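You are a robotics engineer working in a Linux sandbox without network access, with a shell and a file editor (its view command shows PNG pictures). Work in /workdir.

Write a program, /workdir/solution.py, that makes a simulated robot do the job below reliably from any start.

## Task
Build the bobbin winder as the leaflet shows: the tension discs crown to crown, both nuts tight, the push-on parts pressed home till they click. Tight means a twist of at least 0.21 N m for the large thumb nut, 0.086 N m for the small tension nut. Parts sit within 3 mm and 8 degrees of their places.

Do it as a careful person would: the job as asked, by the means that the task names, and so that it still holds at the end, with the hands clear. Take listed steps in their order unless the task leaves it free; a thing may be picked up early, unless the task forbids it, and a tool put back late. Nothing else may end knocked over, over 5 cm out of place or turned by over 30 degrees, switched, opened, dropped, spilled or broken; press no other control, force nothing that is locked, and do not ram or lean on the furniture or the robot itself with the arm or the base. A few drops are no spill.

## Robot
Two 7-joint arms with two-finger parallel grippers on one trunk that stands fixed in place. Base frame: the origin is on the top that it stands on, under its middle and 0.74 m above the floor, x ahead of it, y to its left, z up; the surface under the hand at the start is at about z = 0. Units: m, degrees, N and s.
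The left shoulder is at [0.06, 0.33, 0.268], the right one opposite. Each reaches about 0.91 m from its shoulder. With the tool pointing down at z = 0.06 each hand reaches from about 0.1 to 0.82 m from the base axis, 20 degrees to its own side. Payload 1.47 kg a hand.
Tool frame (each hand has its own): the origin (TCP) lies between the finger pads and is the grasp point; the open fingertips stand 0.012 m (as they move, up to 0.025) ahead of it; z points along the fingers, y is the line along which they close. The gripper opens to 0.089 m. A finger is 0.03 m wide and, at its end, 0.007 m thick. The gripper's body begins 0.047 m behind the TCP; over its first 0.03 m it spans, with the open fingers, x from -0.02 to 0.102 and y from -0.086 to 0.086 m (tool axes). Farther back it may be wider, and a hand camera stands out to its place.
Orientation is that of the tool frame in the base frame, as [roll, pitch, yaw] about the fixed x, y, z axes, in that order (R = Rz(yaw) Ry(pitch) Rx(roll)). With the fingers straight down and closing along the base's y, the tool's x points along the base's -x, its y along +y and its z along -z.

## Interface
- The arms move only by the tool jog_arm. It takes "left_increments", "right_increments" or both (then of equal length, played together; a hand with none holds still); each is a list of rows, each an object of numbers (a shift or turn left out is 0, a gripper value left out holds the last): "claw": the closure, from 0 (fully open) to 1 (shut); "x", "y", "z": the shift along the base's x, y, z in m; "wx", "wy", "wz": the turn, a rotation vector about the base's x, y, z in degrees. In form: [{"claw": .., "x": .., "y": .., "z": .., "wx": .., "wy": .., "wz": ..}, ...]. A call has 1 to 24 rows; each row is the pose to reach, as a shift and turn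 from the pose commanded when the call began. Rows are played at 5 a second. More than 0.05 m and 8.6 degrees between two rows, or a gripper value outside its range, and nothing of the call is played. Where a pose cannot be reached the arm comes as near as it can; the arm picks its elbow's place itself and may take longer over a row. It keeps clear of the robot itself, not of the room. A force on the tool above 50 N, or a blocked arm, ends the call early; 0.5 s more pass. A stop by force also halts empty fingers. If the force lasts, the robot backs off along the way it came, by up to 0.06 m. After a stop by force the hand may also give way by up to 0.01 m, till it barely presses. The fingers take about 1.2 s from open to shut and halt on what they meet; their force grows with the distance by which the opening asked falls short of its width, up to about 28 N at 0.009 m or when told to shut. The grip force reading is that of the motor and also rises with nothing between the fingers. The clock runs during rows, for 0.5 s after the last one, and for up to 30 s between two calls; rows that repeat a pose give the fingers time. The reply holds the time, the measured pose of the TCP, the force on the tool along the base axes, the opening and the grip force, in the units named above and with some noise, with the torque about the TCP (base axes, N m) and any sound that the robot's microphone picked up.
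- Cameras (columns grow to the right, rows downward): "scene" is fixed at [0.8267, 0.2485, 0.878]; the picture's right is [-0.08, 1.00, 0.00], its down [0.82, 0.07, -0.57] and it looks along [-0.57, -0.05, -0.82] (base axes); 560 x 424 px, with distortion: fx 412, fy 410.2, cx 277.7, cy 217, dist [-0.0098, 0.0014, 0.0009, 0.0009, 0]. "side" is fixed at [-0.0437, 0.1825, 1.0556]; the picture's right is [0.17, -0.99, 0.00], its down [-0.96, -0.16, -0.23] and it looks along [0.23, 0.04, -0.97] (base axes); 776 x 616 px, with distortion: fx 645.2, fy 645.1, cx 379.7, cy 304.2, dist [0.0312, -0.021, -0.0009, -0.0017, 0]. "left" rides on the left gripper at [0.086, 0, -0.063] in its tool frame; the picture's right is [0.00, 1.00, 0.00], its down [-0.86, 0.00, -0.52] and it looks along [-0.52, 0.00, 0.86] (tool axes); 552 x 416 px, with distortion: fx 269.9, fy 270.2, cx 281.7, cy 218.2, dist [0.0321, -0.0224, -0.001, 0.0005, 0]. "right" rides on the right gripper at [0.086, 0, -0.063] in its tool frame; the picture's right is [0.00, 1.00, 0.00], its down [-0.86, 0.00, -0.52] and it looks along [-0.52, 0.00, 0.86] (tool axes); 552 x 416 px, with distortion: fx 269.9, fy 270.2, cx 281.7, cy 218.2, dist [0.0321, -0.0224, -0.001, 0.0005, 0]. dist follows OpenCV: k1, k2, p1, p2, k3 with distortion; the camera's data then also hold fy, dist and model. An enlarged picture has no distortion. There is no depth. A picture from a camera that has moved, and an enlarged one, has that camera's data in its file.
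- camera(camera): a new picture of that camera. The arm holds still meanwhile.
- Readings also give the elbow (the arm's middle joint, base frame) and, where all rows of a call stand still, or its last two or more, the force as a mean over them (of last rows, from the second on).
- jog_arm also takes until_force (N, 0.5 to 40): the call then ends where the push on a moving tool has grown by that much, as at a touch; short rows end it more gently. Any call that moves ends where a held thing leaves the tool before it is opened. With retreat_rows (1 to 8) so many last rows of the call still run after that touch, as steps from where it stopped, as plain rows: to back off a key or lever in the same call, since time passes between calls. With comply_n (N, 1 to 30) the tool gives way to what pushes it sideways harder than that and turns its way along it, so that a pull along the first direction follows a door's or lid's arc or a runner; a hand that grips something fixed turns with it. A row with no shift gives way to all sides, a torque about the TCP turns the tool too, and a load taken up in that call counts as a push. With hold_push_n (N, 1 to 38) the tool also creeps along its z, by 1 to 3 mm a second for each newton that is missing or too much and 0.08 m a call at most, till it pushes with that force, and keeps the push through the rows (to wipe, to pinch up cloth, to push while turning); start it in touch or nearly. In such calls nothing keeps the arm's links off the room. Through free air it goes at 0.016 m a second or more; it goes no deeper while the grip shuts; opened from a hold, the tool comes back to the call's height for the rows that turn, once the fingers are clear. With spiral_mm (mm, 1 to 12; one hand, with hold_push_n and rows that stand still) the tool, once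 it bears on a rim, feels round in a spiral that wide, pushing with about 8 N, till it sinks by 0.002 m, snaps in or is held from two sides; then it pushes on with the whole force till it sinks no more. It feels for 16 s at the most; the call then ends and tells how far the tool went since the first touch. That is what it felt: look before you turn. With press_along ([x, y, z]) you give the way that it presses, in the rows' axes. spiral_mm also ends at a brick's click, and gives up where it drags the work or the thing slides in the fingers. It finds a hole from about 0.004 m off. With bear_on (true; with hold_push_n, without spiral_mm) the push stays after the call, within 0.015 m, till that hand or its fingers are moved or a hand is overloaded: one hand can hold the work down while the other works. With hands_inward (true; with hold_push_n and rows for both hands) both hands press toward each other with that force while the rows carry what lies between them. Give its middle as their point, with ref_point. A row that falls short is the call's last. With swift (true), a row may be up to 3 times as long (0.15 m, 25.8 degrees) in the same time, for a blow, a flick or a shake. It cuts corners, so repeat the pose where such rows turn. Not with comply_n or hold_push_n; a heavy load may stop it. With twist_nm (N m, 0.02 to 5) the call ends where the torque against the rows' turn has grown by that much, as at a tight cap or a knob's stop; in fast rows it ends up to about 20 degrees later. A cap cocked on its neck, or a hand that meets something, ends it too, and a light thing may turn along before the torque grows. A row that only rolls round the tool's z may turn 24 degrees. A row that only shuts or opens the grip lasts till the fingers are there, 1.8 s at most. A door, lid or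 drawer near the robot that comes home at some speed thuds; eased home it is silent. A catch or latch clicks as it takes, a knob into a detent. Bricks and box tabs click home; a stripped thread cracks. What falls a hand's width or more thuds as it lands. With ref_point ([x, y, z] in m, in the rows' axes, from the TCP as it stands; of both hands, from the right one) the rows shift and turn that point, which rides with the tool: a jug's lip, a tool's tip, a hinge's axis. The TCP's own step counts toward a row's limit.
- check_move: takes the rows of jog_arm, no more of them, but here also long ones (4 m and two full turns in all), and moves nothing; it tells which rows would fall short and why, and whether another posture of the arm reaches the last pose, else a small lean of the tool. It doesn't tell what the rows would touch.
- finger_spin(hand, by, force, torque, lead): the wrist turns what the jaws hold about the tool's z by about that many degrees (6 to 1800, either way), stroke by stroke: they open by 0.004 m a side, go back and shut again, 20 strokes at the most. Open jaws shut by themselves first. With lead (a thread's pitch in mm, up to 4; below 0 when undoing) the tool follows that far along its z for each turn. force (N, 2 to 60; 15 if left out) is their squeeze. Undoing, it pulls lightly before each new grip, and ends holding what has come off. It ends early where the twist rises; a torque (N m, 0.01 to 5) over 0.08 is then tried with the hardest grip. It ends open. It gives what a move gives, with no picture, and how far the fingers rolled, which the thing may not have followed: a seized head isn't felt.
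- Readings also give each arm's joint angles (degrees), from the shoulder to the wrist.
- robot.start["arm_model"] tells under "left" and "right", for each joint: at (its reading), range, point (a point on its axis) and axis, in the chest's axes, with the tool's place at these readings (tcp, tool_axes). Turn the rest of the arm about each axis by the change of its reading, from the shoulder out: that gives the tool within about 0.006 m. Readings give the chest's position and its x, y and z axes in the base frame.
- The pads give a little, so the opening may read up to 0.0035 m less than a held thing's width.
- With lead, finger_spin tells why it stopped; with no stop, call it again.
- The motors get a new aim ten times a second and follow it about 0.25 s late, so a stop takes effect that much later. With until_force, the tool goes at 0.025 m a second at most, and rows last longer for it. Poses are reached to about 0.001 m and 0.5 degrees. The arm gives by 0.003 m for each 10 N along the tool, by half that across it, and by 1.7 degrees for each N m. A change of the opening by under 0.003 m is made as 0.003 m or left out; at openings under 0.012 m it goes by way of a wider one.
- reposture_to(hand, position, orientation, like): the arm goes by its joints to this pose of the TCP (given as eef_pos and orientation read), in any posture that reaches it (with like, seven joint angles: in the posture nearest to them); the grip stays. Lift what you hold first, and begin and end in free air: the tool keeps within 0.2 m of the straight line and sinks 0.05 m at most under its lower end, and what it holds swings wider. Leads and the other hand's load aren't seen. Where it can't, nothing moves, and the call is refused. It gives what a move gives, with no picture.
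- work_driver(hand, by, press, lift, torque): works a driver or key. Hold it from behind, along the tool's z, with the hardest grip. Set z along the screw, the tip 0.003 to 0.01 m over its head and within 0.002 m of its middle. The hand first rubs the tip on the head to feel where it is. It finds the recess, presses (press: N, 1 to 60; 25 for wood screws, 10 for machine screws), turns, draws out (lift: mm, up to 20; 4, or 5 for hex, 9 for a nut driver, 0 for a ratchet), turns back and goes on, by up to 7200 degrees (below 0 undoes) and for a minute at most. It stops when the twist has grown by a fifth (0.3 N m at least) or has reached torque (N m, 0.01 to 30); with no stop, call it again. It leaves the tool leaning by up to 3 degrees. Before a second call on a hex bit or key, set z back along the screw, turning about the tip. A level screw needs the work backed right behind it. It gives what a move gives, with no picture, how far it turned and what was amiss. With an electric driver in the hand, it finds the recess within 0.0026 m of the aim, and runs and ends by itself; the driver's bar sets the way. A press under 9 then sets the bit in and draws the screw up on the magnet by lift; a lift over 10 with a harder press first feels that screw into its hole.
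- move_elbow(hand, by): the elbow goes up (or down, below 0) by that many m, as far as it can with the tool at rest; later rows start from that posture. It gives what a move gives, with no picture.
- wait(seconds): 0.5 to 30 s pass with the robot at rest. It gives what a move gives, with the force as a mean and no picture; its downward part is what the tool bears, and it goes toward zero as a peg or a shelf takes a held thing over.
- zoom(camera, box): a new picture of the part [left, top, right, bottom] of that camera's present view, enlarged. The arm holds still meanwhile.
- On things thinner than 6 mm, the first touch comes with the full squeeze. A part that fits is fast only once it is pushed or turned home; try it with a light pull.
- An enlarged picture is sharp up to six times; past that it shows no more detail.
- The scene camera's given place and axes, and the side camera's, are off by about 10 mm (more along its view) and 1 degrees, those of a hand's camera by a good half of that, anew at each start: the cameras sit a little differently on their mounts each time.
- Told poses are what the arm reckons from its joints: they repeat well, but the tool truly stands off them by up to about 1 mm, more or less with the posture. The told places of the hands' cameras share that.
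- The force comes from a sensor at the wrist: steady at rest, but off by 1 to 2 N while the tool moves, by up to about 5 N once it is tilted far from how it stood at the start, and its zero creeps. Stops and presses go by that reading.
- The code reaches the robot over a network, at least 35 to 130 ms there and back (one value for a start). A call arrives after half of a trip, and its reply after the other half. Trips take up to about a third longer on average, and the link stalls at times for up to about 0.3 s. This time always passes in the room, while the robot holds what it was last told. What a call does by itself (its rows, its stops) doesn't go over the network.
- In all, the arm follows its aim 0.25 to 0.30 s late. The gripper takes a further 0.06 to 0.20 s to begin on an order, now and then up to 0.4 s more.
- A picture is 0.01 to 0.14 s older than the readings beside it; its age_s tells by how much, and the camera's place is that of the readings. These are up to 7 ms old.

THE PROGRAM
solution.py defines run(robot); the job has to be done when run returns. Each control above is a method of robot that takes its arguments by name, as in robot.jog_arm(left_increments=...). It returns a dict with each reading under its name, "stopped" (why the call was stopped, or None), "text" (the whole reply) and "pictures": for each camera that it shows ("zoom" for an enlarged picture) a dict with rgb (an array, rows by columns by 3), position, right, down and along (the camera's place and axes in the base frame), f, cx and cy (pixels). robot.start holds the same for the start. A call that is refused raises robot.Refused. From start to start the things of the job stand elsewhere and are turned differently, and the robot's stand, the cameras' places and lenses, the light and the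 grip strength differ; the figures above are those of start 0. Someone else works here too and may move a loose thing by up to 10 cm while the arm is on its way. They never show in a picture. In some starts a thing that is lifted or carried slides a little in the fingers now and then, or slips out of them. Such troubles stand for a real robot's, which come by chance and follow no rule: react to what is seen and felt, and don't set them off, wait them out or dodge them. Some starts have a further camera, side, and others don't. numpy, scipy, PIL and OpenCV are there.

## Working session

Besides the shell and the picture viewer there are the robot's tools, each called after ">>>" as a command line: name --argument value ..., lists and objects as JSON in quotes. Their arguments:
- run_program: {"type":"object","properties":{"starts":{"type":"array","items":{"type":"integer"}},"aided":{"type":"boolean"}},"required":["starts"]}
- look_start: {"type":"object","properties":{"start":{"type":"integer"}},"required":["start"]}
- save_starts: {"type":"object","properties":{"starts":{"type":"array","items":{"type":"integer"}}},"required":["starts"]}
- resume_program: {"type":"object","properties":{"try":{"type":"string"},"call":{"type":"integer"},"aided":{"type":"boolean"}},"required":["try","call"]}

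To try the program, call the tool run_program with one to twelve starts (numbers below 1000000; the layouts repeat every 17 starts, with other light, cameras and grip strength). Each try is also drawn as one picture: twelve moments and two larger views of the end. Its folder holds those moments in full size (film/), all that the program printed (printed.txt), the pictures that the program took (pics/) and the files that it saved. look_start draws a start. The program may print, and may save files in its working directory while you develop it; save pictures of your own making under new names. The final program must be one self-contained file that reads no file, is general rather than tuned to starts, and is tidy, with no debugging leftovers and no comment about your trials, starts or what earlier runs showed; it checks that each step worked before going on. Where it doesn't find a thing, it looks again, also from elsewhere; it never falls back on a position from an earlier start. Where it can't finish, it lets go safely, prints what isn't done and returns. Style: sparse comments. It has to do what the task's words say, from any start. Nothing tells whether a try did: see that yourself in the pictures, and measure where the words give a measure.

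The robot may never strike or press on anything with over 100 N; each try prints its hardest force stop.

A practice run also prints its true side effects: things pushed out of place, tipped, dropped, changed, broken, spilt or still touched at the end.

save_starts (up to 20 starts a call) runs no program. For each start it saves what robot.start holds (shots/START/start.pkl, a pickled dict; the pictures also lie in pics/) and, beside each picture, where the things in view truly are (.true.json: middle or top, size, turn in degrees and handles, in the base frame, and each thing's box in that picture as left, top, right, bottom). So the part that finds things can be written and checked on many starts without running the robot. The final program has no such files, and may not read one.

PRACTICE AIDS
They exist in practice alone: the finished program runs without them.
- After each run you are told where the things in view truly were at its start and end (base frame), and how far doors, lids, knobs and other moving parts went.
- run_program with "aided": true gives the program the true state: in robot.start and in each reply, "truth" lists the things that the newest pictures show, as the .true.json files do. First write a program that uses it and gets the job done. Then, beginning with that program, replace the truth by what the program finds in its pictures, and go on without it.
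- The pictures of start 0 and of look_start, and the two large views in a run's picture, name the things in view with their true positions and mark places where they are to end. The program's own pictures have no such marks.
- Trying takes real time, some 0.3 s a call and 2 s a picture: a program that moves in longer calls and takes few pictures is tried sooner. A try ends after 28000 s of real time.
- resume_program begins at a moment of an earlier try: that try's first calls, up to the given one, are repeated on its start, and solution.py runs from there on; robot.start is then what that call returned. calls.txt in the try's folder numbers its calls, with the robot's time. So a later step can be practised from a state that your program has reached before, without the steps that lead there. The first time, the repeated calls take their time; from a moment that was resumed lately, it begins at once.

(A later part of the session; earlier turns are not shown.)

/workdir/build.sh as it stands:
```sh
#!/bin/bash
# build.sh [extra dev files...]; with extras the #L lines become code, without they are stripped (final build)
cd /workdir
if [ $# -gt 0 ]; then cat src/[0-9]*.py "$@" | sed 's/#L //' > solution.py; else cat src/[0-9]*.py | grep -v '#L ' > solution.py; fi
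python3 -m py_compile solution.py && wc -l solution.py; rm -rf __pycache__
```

```bash
cd /workdir && cat src/40_find.py dev/trace.py dev/sec.sh; ./build.sh dev/trace.py
```

```text
# ---------------------------------------------------------------- finding things

YAWS = np.arange(0, 360, 15)


class Bench(Rig):
    """Finds the plate, the leaflet, the peg board and the loose parts."""

    def __init__(self, robot):
        super().__init__(robot)
        self.plate = self.room = self.board = self.leaflet = None

    def ready_hands(self):
        return sorted((hand for hand in self.hands if hand.plate is not None), key=lambda hand: hand is not self.busy)

    def look(self, hands, point, distance, span, yaws=YAWS, yaw_costs=0, skip=()):
        """Brings a hand's camera to see a point from this distance; returns the hand and its picture."""
        poses, costs = [], []
        for tilt in (0, -18, 18):
            for yaw, cost in zip(yaws, np.broadcast_to(yaw_costs, len(yaws))):
                pose = downward(yaw, tilt)
                poses.append(moved(pose, point - apply(pose, CAMERA_AT + distance * unit(np.array([-0.47, 0, 1])))))
                costs.append(cost + abs(tilt) / 18)
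        sight = self.in_sight([apply(pose, CAMERA_AT) for pose in poses], point, ('unseen', *skip))
        costs = costs + 6 * np.exp(-np.maximum(sight, 0) / (0.12 * span))
        options = [option._replace(cost=option.cost + (hand is not hands[0]))
                   for hand in hands for option in self.options(hand, poses, FULL_OPENING, costs=costs)]
        option = self.reach(sorted(options, key=lambda option: option.cost))
        if option is None:
            return None, None
        if option.hand.width < FULL_OPENING - 5:
            self.set_jaws(option.hand, FULL_OPENING)
        return option.hand, self.zoom(option.hand, point, span)

    def set_plate(self, plate):
        self.plate = plate
        self.room = plate if place_of(plate) @ plate[:3, 1] > 0 else plate @ frame(turn=180 * Z)
        self.room = moved(self.room, -place_of(self.room) * Z)
        self.things['plate'] = [box(plate, -PLATE.half - TOP * Z, PLATE.half)]
        for site in ('axle', 'pin', 'post'):
            self.things[site] = blocks_of(FIXTURES[site], on_plate(plate, site))

    def set_leaflet(self, foot, half_width):
        """The leaflet leans back from its foot line, and the bench may end right behind it."""
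        self.leaflet = (foot, half_width)
        slope = foot @ frame(turn=LEAFLET_SLOPE * X)
        depth = LEAFLET_HEIGHT * np.cos(np.radians(LEAFLET_SLOPE))
        self.things['leaflet'] = [box(slope, (-half_width, -4, -60), (half_width, LEAFLET_HEIGHT, 6)),
                                  box(foot, (-half_width, 0.6 * depth, 0), (half_width, 1.3 * depth, 160))]
        own = np.vstack([self.start_shape, [(*hand.foot, 150) for hand in self.hands]])
        local = apply(inverse(self.room), own[:, :3])
        back = max(apply(inverse(self.room), place_of(foot))[1] + depth, (local[:, 1] + own[:, 3]).max())
        left, right = min(-580, local[:, 0].min() - 150), max(580, local[:, 0].max() + 300)
        self.things['walls'] = [box(self.room, low, high) for low, high in (
            ((-2000, back, 0), (2000, 2000, 2000)), ((-2000, -2000, 0), (left, 2000, 2000)),
            ((right, -2000, 0), (2000, 2000, 2000)))]

    def find_plate(self):
        self.start_shape = np.vstack([self.body(hand, hand.joints)[0] for hand in self.hands])
        for hand in self.hands:
            self.jog(hand, moved(hand.aim, max(0, 400 - hand.pose[2, 3]) * Z), FULL_OPENING)
        self.things['unseen'] = [box(frame(), (-900, -900, 0), (900, 900, 95))]
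        for _ in range(2):
            pictures = [self.call('camera', camera=name)['pictures'][name] for name in self.robot.start['pictures']]
            guesses = [find_dark_slab(View(picture), PLATE, TOP) for picture in pictures]
            for _, guess in sorted(guesses, key=lambda guess: -guess[0] + 9 * (norm(place_of(guess[1])) > 750))[:3]:
                self.set_plate(guess)
                self.set_leaflet(self.room @ frame((40, 130, 0)), 320)
                nearer = sorted(self.hands, key=lambda hand: norm(hand.foot - place_of(guess)))
                hand, view = self.look(nearer[:1], place_of(guess), 380, 330)
                if view is not None and self.confirm_plate(view):
                    return hand
        raise Trouble('the base plate was not found')

    def confirm_plate(self, view):
        rough = find_dark_slab(view, PLATE, TOP)[1]
        x = fit(lambda x: [(view, PLATE, shifted(rough, x))], np.zeros(6), [9, 9, 9, 1, 1, 3], [8, 6, 4, 3])
        ways = [shifted(rough, x) @ frame(turn=turn * Z) for turn in (0, 180)]
        scores = [np.mean([view.support(solid, on_plate(way, site), slack=1.2)[0] for site, solid in FIXTURES.items()])
                  for way in ways]
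        if max(scores) < 0.25 or min(scores) > 0.8 * max(scores):
            return False
        way = ways[np.argmax(scores)]
        self.set_plate(frame((*place_of(way)[:2], TOP), heading(way[:3, 0]) * Z))
        self.set_leaflet(self.room @ frame((40, 140, 0)), 320)
        return True

    def calibrate(self, hand):
        """Learns how the camera truly sits on the hand, and where the plate stands by this arm's reckoning."""
        views, x, plate = [], np.zeros(10), self.plate
        middle = apply(plate, (10, 0, 10))

        def bodies(x, first=0):
            listed = plate_bodies(shifted(plate, np.r_[x[6:9], 0, 0, x[9]]))[first:]
            for view in views:
                view.set_mount(frame(x[:3], x[3:6]))
            return [(view, solid, pose) for view in views for solid, pose in listed]

        sigma, seen = np.array([7, 7, 9, 0.8, 0.8, 0.8, 12, 12, 0.05, 3]), []
        for height, span in ((240, 240), (200, 200), (170, 170), (125, 110), (125, 100), (125, 100)):
            crowding = sum(3 * np.cos(np.radians(YAWS - yaw) / 2) ** 8 for yaw in seen)
            poses = [moved(downward(yaw), (*middle[:2], TOP + height)) for yaw in YAWS]
            option = self.reach(self.options(hand, poses, FULL_OPENING, costs=crowding))
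            if option is not None:
                seen.append(YAWS[option.tag])
                views.append(self.zoom(hand, middle, span))
                if len(views) <= 3:
                    x = fit(bodies, x, sigma, [14, 9, 6, 4, 2.5])
        if len(views) < 3:
            return
        x = fit(lambda x: bodies(x, 1), x, sigma, [2.5, 1.5, 1, 0.7])
        plate, x[6:] = shifted(plate, np.r_[x[6:9], 0, 0, x[9]]), 0
        x[8] = self.feel_plate(hand, plate) - plate[2, 3]
        x[:3] += x[8] * CAMERA[:3, :3].T @ -Z
        x = fit(lambda x: bodies(x, 1), x, sigma, [1, 0.7, 0.5, 0.5])
        if np.median([view.support(solid, pose, slack=0.4)[0] for view, solid, pose in bodies(x, 1)
                      if view.shows(place_of(pose))]) > 0.3:
            hand.mount, hand.plate = frame(x[:3], x[3:6]), shifted(plate, np.r_[x[6:9], 0, 0, x[9]])

    def feel_plate(self, hand, plate):
        """The height of the plate's top, by a light touch of the shut fingertips."""
        self.set_jaws(hand, 10)
        reach = tip_reach(hand.width)
        poses = [moved(downward(yaw), apply(plate, (u, v, reach + 5))) for yaw in YAWS
                 for u, v in ((5, 38), (-25, -38), (-25, 38))]
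        option = self.reach(self.options(hand, poses, hand.width, rise=85, near=('plate',), held=('unseen',)))
        level = plate[2, 3]
        if option is not None:
            self.jog(hand, option.pose)
            if self.jog(hand, raised(option.pose, -9), step=1, until_force=3):
                level = np.clip(hand.pose[2, 3] - reach, level - 2, level + 2)
            self.jog(hand, option.hover, FULL_OPENING)
        return level

    def find_leaflet(self, hand):
        """Finds the line where the bench's colour gives way to the whiter paper."""
        toward = heading(-self.room[:3, 1])
        _, view = self.look([hand], apply(self.room, (40, 170, 0)), 450, 600, toward + np.array([0, -15, 15]))
        if view is None:
            return
        us, vs, count = np.arange(-400, 480, 2), np.arange(90, 360, 2), LEAFLET_WIDTH // 2
        found = []
        for yaw in np.arange(-14, 14.1, 1):
            base = self.room @ frame(turn=yaw * Z)
            image, shown = view.from_above(base, us, vs)
            white = np.where(shown, np.log((image[..., 2] + 8) / (image[..., 1] + 8)), np.nan)
            rise = np.nan_to_num(np.clip(white[6:] - white[:-6], -0.12, 0.12)).astype(np.float32)
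            found.append((cv2.GaussianBlur(cv2.blur(rise, (count, 1)), (1, 7), 1.5), base))
        score, base = max(found, key=lambda entry: entry[0].max())
        row = score.max(1).argmax()
        likely = us[score[row] > 0.96 * score.max()]
        if score.max() > 0.03:
            self.set_leaflet(base @ frame(((likely[0] + likely[-1]) / 2, vs[row + 3], 0)),
                             (LEAFLET_WIDTH + likely[-1] - likely[0]) / 2 + 5)

    def find_board(self, view):
        back = inverse(self.plate)
        contrast, rough = find_dark_slab(view, BOARD, TOP, lambda at: (abs(apply(back, at)) < PLATE.half + 8)[..., :2].all(-1))
        if contrast < 0.35:
            return
        x = fit(lambda x: [(view, BOARD, shifted(rough, x))], np.zeros(6), [6, 6, 0.3, 0.1, 0.1, 3], [6, 4, 2.5, 1.5])
        self.board = shifted(rough, x)
        self.things['board'] = [box(self.board, -BOARD.half - TOP * Z, BOARD.half)]
        self.things['pegs'] = [cylinder(self.board @ frame((u * PEG_PITCH, v * PEG_PITCH, 0)), 6.5, 11)
                               for u in (-1, 0, 1) for v in (-1, 0, 1)]

    def in_view(self, view, points):
        """Whether the picture shows these places on the bench, and some room round them."""
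        framed = view.shows(points[:, None] + 16 * np.array([X, -X, Y, -Y])).all(1) & (norm(points - view.eye) < 560)
        return framed & (self.in_sight(view.eye, points, ('unseen', 'pegs', *PARTS, *SITES)) > 2)

    def on_bench(self, points):
        solid = [block for name in ('leaflet', 'walls', 'mast', 'feet') for block in self.things[name]]
        return distances(solid, np.c_[points, np.full(len(points), 4)]) > 0


# ======== development trace (not part of the final program)
import pickle, time, os
np.set_printoptions(precision=2, suppress=True, linewidth=200)
TR = dict(n=0, views=[], t=0, truth={})
import builtins
def log(*a):
    if 'f' not in TR: TR['f'] = open('log.txt', 'w')
    builtins.print(*a, file=TR['f'], flush=True)
def print(*a):
    builtins.print(*a); log('PRINT', *a)
def _short(v):
    if isinstance(v, list) and v and isinstance(v[0], dict):
        return f"{len(v)}r:" + ' '.join(f"{k}={x * (1000 if k in 'xyz' else 1):.2f}" for k, x in v[-1].items() if abs(x) > 1e-5 or k == 'claw')
    if isinstance(v, list): return str(np.round(v, 3).tolist())
    return str(v)
def _call(self, control, **a):
    try:
        r = _call0(self, control, **a)
    except Trouble as e:
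        log('  REFUSED', control, {k: _short(v) for k, v in a.items()}, e); raise
    TR['t'] = r.get('t', TR['t']); TR['last'] = r; TR['n'] += 1
    if 'truth' in r: TR['truth'] = r['truth']
    side = a.get('hand') or a.get('camera') or ('left' if 'left_increments' in a else 'right')
    h = self.hands[side == 'right']
    if control in ('zoom', 'camera'):
        TR['pic'] = r['pictures'].get('zoom') or r['pictures'][side]
    else:
        extra = ''
        if control == 'wait': h = TR.get('hand', h)
        TR['hand'] = h
        if control == 'reposture_to': extra = 'dq %s' % np.abs(np.degrees(h.joints) - a['like']).max().round(); a = dict(hand=side, like=[round(x) for x in a['like']])
        lines = [l for l in r['text'].split('\n') if not l.startswith(('left_', 'right_', 'chest', 't:', 'truth', 'left joints', 'right joints', 'stopped'))]
        log(f"  [{TR['t']:.1f}] {control}", ' '.join(f'{k}:{_short(v)}' for k, v in a.items()), '->', place_of(h.pose).round(1), f'w{h.width:.1f}', 'F', h.force.round(1), extra, (r['stopped'] or '')[:90], '|', ' / '.join(lines)[:400])
    return r
_call0 = Rig.call; Rig.call = _call
def _zoom(self, hand, point, span):
    v = _zoom0(self, hand, point, span); v.id = len(TR['views'])
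    TR['views'].append(dict(pic=TR['pic'], call=TR['n'], mount=hand.mount.copy(), tool=hand.pose.copy(), width=hand.width, side=hand.side, point=np.array(point), span=span, truth=TR['truth'], t=TR['t'], tag=TR.get('tag'), fn=__import__('sys')._getframe(1).f_code.co_name, grip=hand.grip, held=hand.held, built=dict(getattr(self, 'built', {})), loose={n: g.pose for n, g in getattr(self, 'loose', {}).items()}))
    log(f'  view {v.id} {hand.side} at', np.round(point), span)
    return v
_zoom0 = Rig.zoom; Rig.zoom = _zoom
def truth_grip(hand):
    for t in TR['last'].get('truth', []):
        c = 1000 * np.array(t['centre'])
        m = apply(hand.pose @ hand.grip, PARTS[hand.held].solid.height / 2 * Z)
        if norm(c - m) < 12: log('   truth-est (tool axes)', t['name'], (c - m) @ hand.pose[:3, :3], t['tilt'], round(tilt_of(hand.pose @ hand.grip)))
_run0 = run
def run(robot):
    try:
        _run0(robot)
    finally:
        print('t', TR['t'], 'cpu', round(time.process_time())); dump(TR['job'])
def dump(job):
    st = {k: v for k, v in vars(job).items() if k in ('plate', 'room', 'board', 'leaflet', 'built', 'start_shape', 'fast', 'last_seen')}
    st['things'] = {k: [tuple(b) for b in v] for k, v in job.things.items()}
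    st['hands'] = {h.side: (h.mount, h.plate) for h in job.hands}
    pickle.dump(dict(views=TR['views'], state=st, start=job.robot.start, extra=TR.get('extra')), open('out.pkl', 'wb'))
#!/bin/bash
# sec.sh run start part [width]
awk -v p="===== $3" 'index($0,"===== ")==1{on=(index($0,p)==1)} on' /workdir/runs/$(printf %03d $1)_start$2/log.txt | grep -v '^left_\|^right_\|^chest\|^t:\|^truth' | sed 's/left_increments://;s/right_increments://;s/jog_arm/jog/;s/  */ /g' | cut -c1-${4:-210}
1984 solution.py
```

>>> run_program --starts '[0,1,2,3]' --aided true

```text
start 0: the program ran to its end; ended at 818 s after 686 calls; force stops 0; side effects: none; picture: runs/017_start0/film.png
truly, at the start (base frame, m): axle bush middle [0.32, 0.433, 0.012], turned 97.0 degrees; drive wheel middle [0.618, 0.34, 0.013], turned 71.0 degrees; flat washer middle [0.17, 0.057, 0.021], turned -135.0 degrees; bobbin spindle middle [0.436, 0.312, 0.018], turned 147.0 degrees; steel bobbin middle [0.408, 0.418, 0.006], turned -159.0 degrees; tension disc middle [0.131, 0.018, 0.022], turned -135.0 degrees; tension disc middle [0.092, -0.021, 0.022], turned -135.0 degrees; tension spring middle [0.19, -0.014, 0.018], turned -65.0 degrees; felt pad middle [0.209, 0.018, 0.022], turned -135.0 degrees; mint thread spool middle [0.039, -0.155, 0.028], turned 16.0 degrees; large thumb nut middle [0.251, 0.348, 0.008], turned -65.0 degrees; crank knob middle [0.495, 0.156, 0.01], turned -21.0 degrees; rubber tyre middle [0.131, -0.06, 0.024], turned -135.0 degrees; small tension nut middle [0.507, 0.491, 0.006], turned 167.0 degrees; guide post middle [0.308, 0.027, 0.007], turned -25.0 degrees; spool pin middle [0.247, -0.021, 0.047], turned -135.0 degrees
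truly, at the end (base frame, m): axle bush middle [0.378, 0.216, 0.03], turned 10.0 degrees; drive wheel middle [0.378, 0.216, 0.032], turned -123.0 degrees; flat washer middle [0.378, 0.215, 0.043], turned -103.0 degrees; bobbin spindle middle [0.329, 0.166, 0.034], turned 103.0 degrees; steel bobbin middle [0.329, 0.166, 0.044], turned 156.0 degrees; tension disc middle [0.131, 0.018, 0.022], turned -135.0 degrees; tension disc middle [0.092, -0.021, 0.022], turned -135.0 degrees; tension spring middle [0.19, -0.014, 0.018], turned -65.0 degrees; felt pad middle [0.209, 0.018, 0.022], turned -135.0 degrees; mint thread spool middle [0.039, -0.155, 0.028], turned 16.0 degrees; large thumb nut middle [0.378, 0.216, 0.052], turned -39.0 degrees; crank knob middle [0.344, 0.174, 0.054], turned 54.0 degrees; rubber tyre middle [0.329, 0.166, 0.022], turned -45.0 degrees; small tension nut middle [0.507, 0.491, 0.006], turned 167.0 degrees; guide post middle [0.308, 0.027, 0.007], turned -25.0 degrees; spool pin middle [0.247, -0.021, 0.047], turned -135.0 degrees
MISHAP 128.8 the bush slipped out of the fingers
MISHAP 678.6 the knob is not in its place
Stopped: the knob was not found. Not done: knob, lower disc, upper disc, spring, small nut, guide post, spool pin, felt, spool, stopper
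t 817.7 cpu 67

start 1: the program ran to its end; ended at 1035 s after 834 calls; force stops 0; side effects: none; picture: runs/017_start1/film.png
truly, at the start (base frame, m): axle bush middle [0.351, 0.41, 0.012], turned 74.0 degrees; drive wheel middle [0.566, 0.261, 0.013], turned -118.0 degrees; flat washer middle [0.17, 0.057, 0.021], turned -135.0 degrees; bobbin spindle middle [0.567, 0.488, 0.018], turned -50.0 degrees; steel bobbin middle [0.394, 0.006, 0.006], turned 11.0 degrees; tension disc middle [0.131, 0.018, 0.022], turned -135.0 degrees; tension disc middle [0.092, -0.021, 0.022], turned -135.0 degrees; tension spring middle [0.154, -0.026, 0.019], turned -145.0 degrees; felt pad middle [0.209, 0.018, 0.022], turned -135.0 degrees; mint thread spool middle [0.492, 0.124, 0.028], turned -96.0 degrees; large thumb nut middle [0.335, 0.293, 0.008], turned -168.0 degrees; crank knob middle [0.324, 0.49, 0.01], turned 124.0 degrees; rubber tyre middle [0.131, -0.06, 0.024], turned -135.0 degrees; small tension nut middle [0.352, 0.348, 0.006], turned -11.0 degrees; guide post middle [-0.02, 0.137, 0.007], turned -162.0 degrees; spool pin middle [0.247, -0.021, 0.047], turned -135.0 degrees
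truly, at the end (base frame, m): axle bush middle [0.378, 0.216, 0.03], turned 28.0 degrees; drive wheel middle [0.378, 0.216, 0.031], turned -136.0 degrees; flat washer middle [0.379, 0.216, 0.043], turned -121.0 degrees; bobbin spindle middle [0.329, 0.167, 0.034], turned -100.0 degrees; steel bobbin middle [0.329, 0.166, 0.044], turned 5.0 degrees; tension disc middle [0.131, 0.018, 0.022], turned -135.0 degrees; tension disc middle [0.092, -0.021, 0.022], turned -135.0 degrees; tension spring middle [0.154, -0.026, 0.019], turned -145.0 degrees; felt pad middle [0.209, 0.018, 0.022], turned -135.0 degrees; mint thread spool middle [0.492, 0.124, 0.028], turned -96.0 degrees; large thumb nut middle [0.378, 0.216, 0.052], turned -173.0 degrees; crank knob middle [0.343, 0.177, 0.054], turned -136.0 degrees; rubber tyre middle [0.329, 0.167, 0.022], turned -91.0 degrees; small tension nut middle [0.352, 0.348, 0.006], turned -11.0 degrees; guide post middle [-0.02, 0.137, 0.007], turned -162.0 degrees; spool pin middle [0.247, -0.021, 0.047], turned -135.0 degrees
MISHAP 677.0 the knob is not in its place
MISHAP 778.0 the knob is not in its place
MISHAP 867.2 the knob is not in its place
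Stopped: the knob was not found. Not done: knob, lower disc, upper disc, spring, small nut, guide post, spool pin, felt, spool, stopper
t 1034.6 cpu 80

start 2: the program ran to its end; ended at 842 s after 741 calls; force stops 0; side effects: none; picture: runs/017_start2/film.png
truly, at the start (base frame, m): axle bush middle [0.324, 0.274, 0.012], turned -140.0 degrees; drive wheel middle [0.463, 0.489, 0.013], turned 48.0 degrees; flat washer middle [0.17, 0.057, 0.021], turned -135.0 degrees; bobbin spindle middle [0.397, 0.308, 0.018], turned -60.0 degrees; steel bobbin middle [0.445, 0.179, 0.006], turned 146.0 degrees; tension disc middle [0.131, 0.018, 0.022], turned -135.0 degrees; tension disc middle [0.092, -0.021, 0.022], turned -135.0 degrees; tension spring middle [0.166, -0.01, 0.019], turned -153.0 degrees; felt pad middle [0.209, 0.018, 0.022], turned -135.0 degrees; mint thread spool middle [0.106, 0.188, 0.028], turned -52.0 degrees; large thumb nut middle [0.259, 0.266, 0.008], turned 44.0 degrees; crank knob middle [0.458, 0.26, 0.01], turned -78.0 degrees; rubber tyre middle [0.131, -0.06, 0.024], turned -135.0 degrees; small tension nut middle [0.558, 0.156, 0.006], turned -51.0 degrees; guide post middle [0.052, -0.124, 0.007], turned 85.0 degrees; spool pin middle [0.247, -0.021, 0.047], turned -135.0 degrees
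truly, at the end (base frame, m): axle bush middle [0.378, 0.216, 0.03], turned -140.0 degrees; drive wheel middle [0.378, 0.216, 0.032], turned -131.0 degrees; flat washer middle [0.378, 0.216, 0.043], turned -50.0 degrees; bobbin spindle middle [0.329, 0.166, 0.034], turned -56.0 degrees; steel bobbin middle [0.329, 0.166, 0.044], turned 71.0 degrees; tension disc middle [0.131, 0.018, 0.022], turned -135.0 degrees; tension disc middle [0.092, -0.021, 0.022], turned -135.0 degrees; tension spring middle [0.166, -0.01, 0.019], turned -153.0 degrees; felt pad middle [0.209, 0.018, 0.022], turned -135.0 degrees; mint thread spool middle [0.106, 0.188, 0.028], turned -52.0 degrees; large thumb nut middle [0.378, 0.216, 0.052], turned 31.0 degrees; crank knob middle [0.341, 0.18, 0.053], turned 13.0 degrees; rubber tyre middle [0.329, 0.166, 0.022], turned -122.0 degrees; small tension nut middle [0.558, 0.156, 0.006], turned -51.0 degrees; guide post middle [0.052, -0.124, 0.007], turned 85.0 degrees; spool pin middle [0.247, -0.021, 0.047], turned -135.0 degrees
MISHAP 182.0 the fingers missed the spindle
MISHAP 345.5 the wheel slipped out of the fingers
MISHAP 725.3 the knob is not in its place
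Stopped: the knob was not found. Not done: knob, lower disc, upper disc, spring, small nut, guide post, spool pin, felt, spool, stopper
t 842.0 cpu 68

start 3: the program ran to its end; ended at 984 s after 824 calls; force stops 0; side effects: none; picture: runs/017_start3/film.png
truly, at the start (base frame, m): axle bush middle [0.417, 0.122, 0.012], turned 162.0 degrees; drive wheel middle [0.417, 0.393, 0.013], turned -12.0 degrees; flat washer middle [0.28, 0.01, 0.021], turned -90.0 degrees; bobbin spindle middle [0.445, 0.254, 0.018], turned 60.0 degrees; steel bobbin middle [0.501, 0.179, 0.006], turned -55.0 degrees; tension disc middle [0.28, -0.045, 0.022], turned -90.0 degrees; tension disc middle [0.28, -0.1, 0.022], turned -90.0 degrees; tension spring middle [0.324, -0.058, 0.019], turned -79.0 degrees; felt pad middle [0.335, 0.01, 0.022], turned -90.0 degrees; mint thread spool middle [0.489, 0.089, 0.028], turned 119.0 degrees; large thumb nut middle [0.281, 0.552, 0.008], turned -81.0 degrees; crank knob middle [0.174, 0.341, 0.01], turned -138.0 degrees; rubber tyre middle [0.335, -0.1, 0.024], turned -90.0 degrees; small tension nut middle [0.322, 0.416, 0.006], turned -7.0 degrees; guide post middle [0.459, -0.041, 0.007], turned 17.0 degrees; spool pin middle [0.39, 0.01, 0.047], turned -90.0 degrees
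truly, at the end (base frame, m): axle bush middle [0.314, 0.27, 0.03], turned -153.0 degrees; drive wheel middle [0.314, 0.27, 0.032], turned -91.0 degrees; flat washer middle [0.314, 0.27, 0.043], turned -78.0 degrees; bobbin spindle middle [0.315, 0.201, 0.034], turned 57.0 degrees; steel bobbin middle [0.316, 0.201, 0.044], turned -55.0 degrees; tension disc middle [0.28, -0.045, 0.022], turned -90.0 degrees; tension disc middle [0.28, -0.1, 0.022], turned -90.0 degrees; tension spring middle [0.324, -0.058, 0.019], turned -79.0 degrees; felt pad middle [0.335, 0.01, 0.022], turned -90.0 degrees; mint thread spool middle [0.489, 0.089, 0.028], turned 119.0 degrees; large thumb nut middle [0.315, 0.27, 0.052], turned -85.0 degrees; crank knob middle [0.335, 0.231, 0.044], turned -56.0 degrees; rubber tyre middle [0.315, 0.201, 0.022], turned -44.0 degrees; small tension nut middle [0.322, 0.416, 0.006], turned -7.0 degrees; guide post middle [0.459, -0.041, 0.007], turned 17.0 degrees; spool pin middle [0.39, 0.01, 0.047], turned -90.0 degrees
MISHAP 283.0 the wheel slipped out of the fingers
MISHAP 639.5 the knob is not in its place
MISHAP 838.4 the knob is not in its place
MISHAP 910.3 the knob is not in its place
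MISHAP 980.2 the knob is not in its place
Stopped: the knob is not in its place. Not done: knob, lower disc, upper disc, spring, small nut, guide post, spool pin, felt, spool, stopper
t 983.9 cpu 56
```

```bash
cd /workdir && dev/sec.sh 17 0 knob 230 | head -90
```

```text
===== knob 599.3 31.866646133
 [602.2] reposture_to hand:right like:[45, -36, 0, 117, 0, 99, 90] -> [ 251.2 -138.7 420.3] w34.8 F [-0.7 0.6 0.4] dq 3.0 | 
 [604.2] reposture_to hand:left like:[20, -20, 0, 150, 0, 50, 5] -> [377.4 215.8 150.8] w32.4 F [ 0.6 -0.1 0.2] dq 1.0 | 
 [606.1] jog 2r:claw=0.00 -> [377.7 216.2 151.6] w88.8 F [ 0.2 0.6 -0.1] | 
 [607.2] wait seconds:0.5 -> [377.7 216.2 151.6] w88.8 F [-0.1 0.5 0.1] | 
 view 106 left at [379. 216. 33.] 135
 crank 6.406951608270316 (0.5277006058985684, 59.33185608623121)
 [614.2] reposture_to hand:left like:[23, 4, 0, 159, 5, -19, -2] -> [482.4 162.6 98.1] w88.8 F [-0.4 -1. 0.9] dq 1.0 | 
 [616.4] jog 2r:claw=0.64 -> [482.1 162.5 97.8] w32.4 F [-0.7 -1. 0.9] | 
 [617.5] wait seconds:0.5 -> [482.1 162.5 97.8] w32.4 F [-0.5 -0.8 1. ] | 
 view 107 left at [495. 157. 10.] 59.400000000000006
 seen [495. 157. 10.] [('knob', 73, 0.82, 86, [494.2, 156.3, 10.1])]
PICK knob left cost 8.8 lean 36 off [-0.86 -1.01 -0. ] [-0.02 0.01 -0.31] grip [13.38 -0. 35.81]
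 [618.7] jog 1r:x=-0.85 y=-0.98 z=-39.47 wx=-0.02 wy=0.01 wz=-0.31 -> [481.3 160.7 59.1] w32.4 F [-0.4 -0.8 1.5] | 
 [620.7] jog 7r:z=-25.53 until_force:4 -> [480.9 161.5 32.5] w32.4 F [-0.3 -0.6 1. ] | 
 [622.7] jog 6r:z=-5.37 until_force:3 -> [481.1 161.4 28.9] w32.4 F [-0.6 -0.3 1.6] stopped in row 6 (left hand): the force on the tool changed by as much as was asked; the c | 
 [623.6] jog 1r:z=0.77 -> [481.1 161.4 30.1] w32.4 F [-0.3 -0.6 1.1] | 
 [625.4] jog 3r:claw=1.00 -> [481. 161.4 30. ] w20.9 F [-0.4 -0.4 1.2] | 
 [626.5] wait seconds:0.5 -> [481. 161.4 30. ] w20.9 F [-0.4 -0.1 1.1] | 
 view 108 left at [494. 156. 10.] 56.0
GRIP knob rest firm [ 0.17 -0.07 0.02 -0.01 0.23 0.12] 0.69 free [ 0.12 -0.08 0.07 -0.01 0.18 0.13] 0.69
 truth-est (tool axes) crank knob [-0.13 0.08 -0. ] 86 86
 [627.6] jog 2r:z=6.00 -> [481.2 161.4 35.8] w20.9 F [-0.8 -0.5 0.9] | 
 [628.7] jog 2r:z=62.30 -> [480.7 161.4 97.6] w20.9 F [-0.1 -0.5 0.9] | 
 [630.2] reposture_to hand:left like:[15, -15, 9, 157, 8, 2, -4] -> [481.8 162.1 188.3] w20.9 F [-0.5 -1. 1. ] dq 1.0 | 
 [633.0] reposture_to hand:left like:[-1, 0, -1, 131, 36, 87, 35] -> [362.7 195.1 188.5] w20.9 F [-1.6 0.9 -0.1] dq 2.0 | 
 [634.0] reposture_to hand:left like:[0, 10, 0, 134, 38, 77, 28] -> [362.7 195.3 105.7] w20.9 F [-1.6 0.8 0.3] dq 2.0 | 
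 [635.2] wait seconds:0.5 -> [362.4 195.5 105.4] w20.9 F [-1.5 0.7 0.3] | 
 view 109 left at [351. 181. 90.] 56.0
GRIP knob firm [-0.04 0. -0. 0.01 -0.09 -0.07] 0.74 free [ 0.02 0. -0.06 0.01 -0.03 -0.08] 0.74
 truth-est (tool axes) crank knob [ 0.2 0.15 -0.35] 0 0
 view 110 left at [350. 181. 38.] 34
HOME knob [0. 0.] 0.00 0
 view 111 left at [350. 181. 38.] 140
HOME wide [-0.07 0.27 -0.27]
 [636.7] jog 1r:x=-0.79 y=0.20 z=-22.37 wx=0.03 wy=-0.10 -> [361.7 195.6 83.7] w20.9 F [-1.6 0.4 1.2] | 
 ease h 23.09 off [ 0.07 -0.13] F [0. 0. 0.] drift [0. 0.] rot [-0.12 0.05 -0.01] w 20.9 
 [637.8] jog 2r:x=0.07 y=-0.01 z=-2.00 -> [361.5 195.4 81.5] w20.9 F [-1.5 0.7 0.7] | 
 ease h 20.89 off [ 0.35 -0.16] F [ 0.1 0.3 -0.5] drift [ 0.07 -0.01] rot [-0.12 0.05 -0.01] w 20.9 
 [638.8] jog 2r:x=0.18 y=0.12 z=-2.00 -> [362.6 195.7 79.5] w20.9 F [-1.5 1.2 0.4] | 
 ease h 18.89 off [-0.57 0.52] F [ 0.1 0.8 -0.8] drift [0.25 0.11] rot [-0.12 0.05 -0.01] w 20.9 
 [639.8] jog 2r:x=-0.37 y=0.03 z=-2.00 -> [361.5 195.4 77.3] w20.9 F [-1.8 0.9 0.7] | 
 ease h 16.69 off [ 0.35 -0.16] F [-0.2 0.5 -0.5] drift [-0.12 0.14] rot [-0.12 0.05 -0.01] w 20.9 
 [640.9] jog 2r:x=0.15 y=0.15 z=-2.00 -> [361.7 195.5 77.2] w20.9 F [-3.4 1.7 7.2] | 
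 ease h 16.66 off [ 0.26 -0.1 ] F [-1.8 1.3 6. ] drift [0.03 0.29] rot [-0.28 0.17 -0.11] w 20.9 stuck
 [641.9] jog 2r:x=-2.20 y=0.71 z=-1.50 wx=0.13 wy=0.12 wz=2.98 -> [361.2 195.7 77.2] w20.9 F [-2.7 -1.4 9.4] | 
 ease h 16.62 off [0.35 0.16] F [-1.1 -1.8 8.2] drift [-0.07 0.52] rot [-0.05 0.31 2.68] w 20.9 stuck
 [643.0] jog 2r:x=1.18 y=-1.28 z=-1.51 wx=0.01 wy=0.04 wz=-6.00 -> [362. 194.8 76.6] w20.9 F [-2.8 -0.1 12.9] | 
 ease h 16.06 off [ 0.59 -0.48] F [-1.2 -0.5 11.7] drift [-0.16 0.49] rot [-0.15 0.32 -2.95] w 20.9 stuck
 [644.0] jog 2r:x=-1.74 y=1.22 z=-1.50 wx=0.06 wy=0.02 wz=5.99 -> [360.5 195.2 76.3] w20.9 F [-3.6 -1.5 15.1] | 
 ease h 15.79 off [ 1.29 -0.01] F [-2. -1.9 13.9] drift [0.07 0.51] rot [-0.21 0.43 2.88] w 20.9 stuck
 [645.0] jog 2r:x=1.43 y=-0.98 z=-1.51 wx=0.00 wy=0.05 wz=-6.00 -> [361.2 194.6 75.4] w20.9 F [-4. -0.2 18.4] | 
 ease h 14.99 off [ 1.47 -1. ] F [-2.4 -0.6 17.2] drift [0.23 0.78] rot [-0.5 0.53 -3.07] w 20.9 
 [646.1] jog 2r:x=-0.02 y=0.85 z=-2.00 wx=-0.01 wy=-0.03 wz=3.00 -> [361. 195.1 73.9] w20.9 F [-5.8 -1.4 20.4] | 
 ease h 13.52 off [ 1.3 -0.38] F [-4.2 -1.8 19.2] drift [0.79 0.98] rot [-0.79 0.34 -0.38] w 20.9 
 [647.1] jog 2r:x=-0.20 y=0.15 z=-2.01 wx=0.02 wy=0.02 wz=-0.00 -> [361.1 194.8 73.6] w20.9 F [-5.1 -0.4 23.3] | 
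 ease h 13.19 off [ 1.41 -0.05] F [-3.5 -0.8 22.1] drift [0.84 1.15] rot [-0.75 0.23 -0.3 ] w 20.9 stuck
 [648.2] jog 2r:x=-1.68 y=0.96 z=-1.51 wx=0.10 wy=0.08 wz=2.98 -> [360.1 195.3 72.3] w20.9 F [-5.6 -2.4 24.8] | 
 ease h 11.99 off [ 1.8 -0.32] F [-4. -2.8 23.6] drift [0.88 1.6 ] rot [-0.84 0.59 2.59] w 20.9 
 [649.2] jog 2r:x=1.38 y=-0.29 z=-2.02 wx=-0.05 wy=-0.02 wz=-2.99 -> [361.1 195.6 70.1] w20.9 F [-6. -1.4 25.6] | 
 ease h 9.72 off [ 0.84 -0.55] F [-4.4 -1.8 24.4] drift [1.08 1.87] rot [-0.79 0.34 -0.18] w 20.9 
 [650.3] jog 2r:x=-0.15 y=-0.06 z=-2.01 wx=0.01 wy=0.01 wz=-0.00 -> [360.8 195.3 66.3] w20.9 F [-5.6 -1.4 20.8] | 
 ease h 5.92 off [ 1.26 -0.9 ] F [-4. -1.8 19.6] drift [1.03 1.82] rot [-0.55 0.63 -0.45] w 20.9 
 [651.3] jog 2r:x=0.85 y=0.05 z=-2.01 wx=-0.06 wy=-0.06 wz=0.01 -> [360.5 195.7 65.4] w20.9 F [-7.7 -1. 23. ] | 
 ease h 5.09 off [ 1.25 -1.42] F [-6.1 -1.4 21.8] drift [1.29 1.82] rot [-0.71 0.76 -0.55] w 20.9 
 [652.3] jog 2r:x=-0.06 y=-0.14 z=-2.01 wx=0.03 wy=0.03 wz=-0.00 -> [360.5 195.3 63.9] w20.4 F [-8. -1.5 26.2] | 
 ease h 3.46 off [ 1.33 -1.12] F [-6.4 -1.9 25. ] drift [1.51 1.7 ] rot [-0.51 0.36 -0.71] w 20.4 
 [653.4] jog 2r:x=-0.31 y=-0.09 z=-2.01 wx=0.04 wy=0.04 wz=-0.01 -> [360.7 194.9 63.4] w20.4 F [-9. -2. 31.] | 
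 ease h 2.89 off [ 1.41 -0.69] F [-7.4 -2.4 29.8] drift [1.59 1.65] rot [-0.44 0.14 -0.86] w 20.4 stuck
 [654.4] jog 2r:x=-2.13 y=0.55 z=-1.51 wx=0.13 wy=0.09 wz=2.98 -> [361.5 193.5 63. ] w19.9 F [-4. -7.9 31.7] | 
 ease h 2.32 off [1.71 1.86] F [-2.4 -8.3 30.5] drift [1.41 1.7 ] rot [-0.08 -0.23 2.22] w 19.9 stuck
 [655.5] jog 2r:x=0.96 y=-0.99 z=-1.53 wx=-0.03 wy=0.05 wz=-6.00 -> [360. 194.2 62. ] w19.7 F [-11.1 -2.5 34.7] | 
 ease h 1.16 off [ 1.77 -1.8 ] F [-9.5 -2.9 33.5] drift [0.92 1.95] rot [ 0.7 -0.05 -2.95] w 19.7 
 [656.5] jog 2r:x=-0.43 y=0.44 z=-2.01 wx=0.00 wy=-0.04 wz=3.00 -> [360.2 193.5 61.4] w19.2 F [-9.2 -5.5 40.4] | 
 ease h 0.37 off [ 1.88 -0.29] F [-7.6 -5.9 39.2] drift [1.03 1.74] rot [ 0.93 -0.72 -0.79] w 19.2 
 [657.5] jog 2r:x=-0.92 y=-0.12 z=-2.02 wx=0.07 wy=0.07 wz=-0.01 -> [360.2 193.4 61.3] w19.2 F [-10.5 -3.9 44.7] | 
 ease h 0.24 off [ 1.9 -0.22] F [-8.9 -4.3 43.5] drift [0.81 1.68] rot [ 1.01 -0.78 -0.79] w 19.2 stuck
 [659.0] jog 4r:x=4.80 y=0.42 z=13.92 wx=-0.45 wy=-0.46 wz=0.08 -> [360.1 193.2 61.9] w19.2 F [-5.6 -6.9 6.4] | 
EASED knob h 0.24 entry 17.000000000000004 lift 0.0 snaps 0
 [660.9] jog 2r:claw=0.69 -> [360. 193. 62.] w27.6 F [-1.2 0.6 0.6] | 
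 [661.9] jog 2r:z=44.02 -> [362.7 197. 105.5] w27.6 F [-1.7 0.8 -0.1] | 
 [663.0] wait seconds:0.5 -> [362.7 196.8 105. ] w27.6 F [-1.8 0.6 -0.1] | 
 view 112 left at [351. 181. 45.] 59.400000000000006
CHECK knob [ 0.03 -0.01 -0.13 -0.2 0.45 -0. ] 0.19
 [666.0] reposture_to hand:left like:[25, -22, 0, 154, 0, 48, -65] -> [350.7 196.1 142.1] w27.6 F [ 0.3 0.3 -0.1] dq 0.0 | 
 [668.1] jog 2r:claw=0.00 -> [350.9 195.9 142.1] w88.8 F [0. 0.5 0.2] | 
 [669.2] wait seconds:0.5 -> [350.9 195.9 142.1] w88.8 F [0.1 0.5 0.1] | 
 view 113 left at [351. 181. 54.] 76.4
CHECK knob [-0.13 0.01 0.01 -0.25 -0.06 0. ] 0.03
 [672.2] reposture_to hand:left like:[67, -23, -40, 150, -19, 50, -153] -> [365. 176.7 142.5] w88.8 F [0. 0.1 0.3] dq 1.0 | 
```

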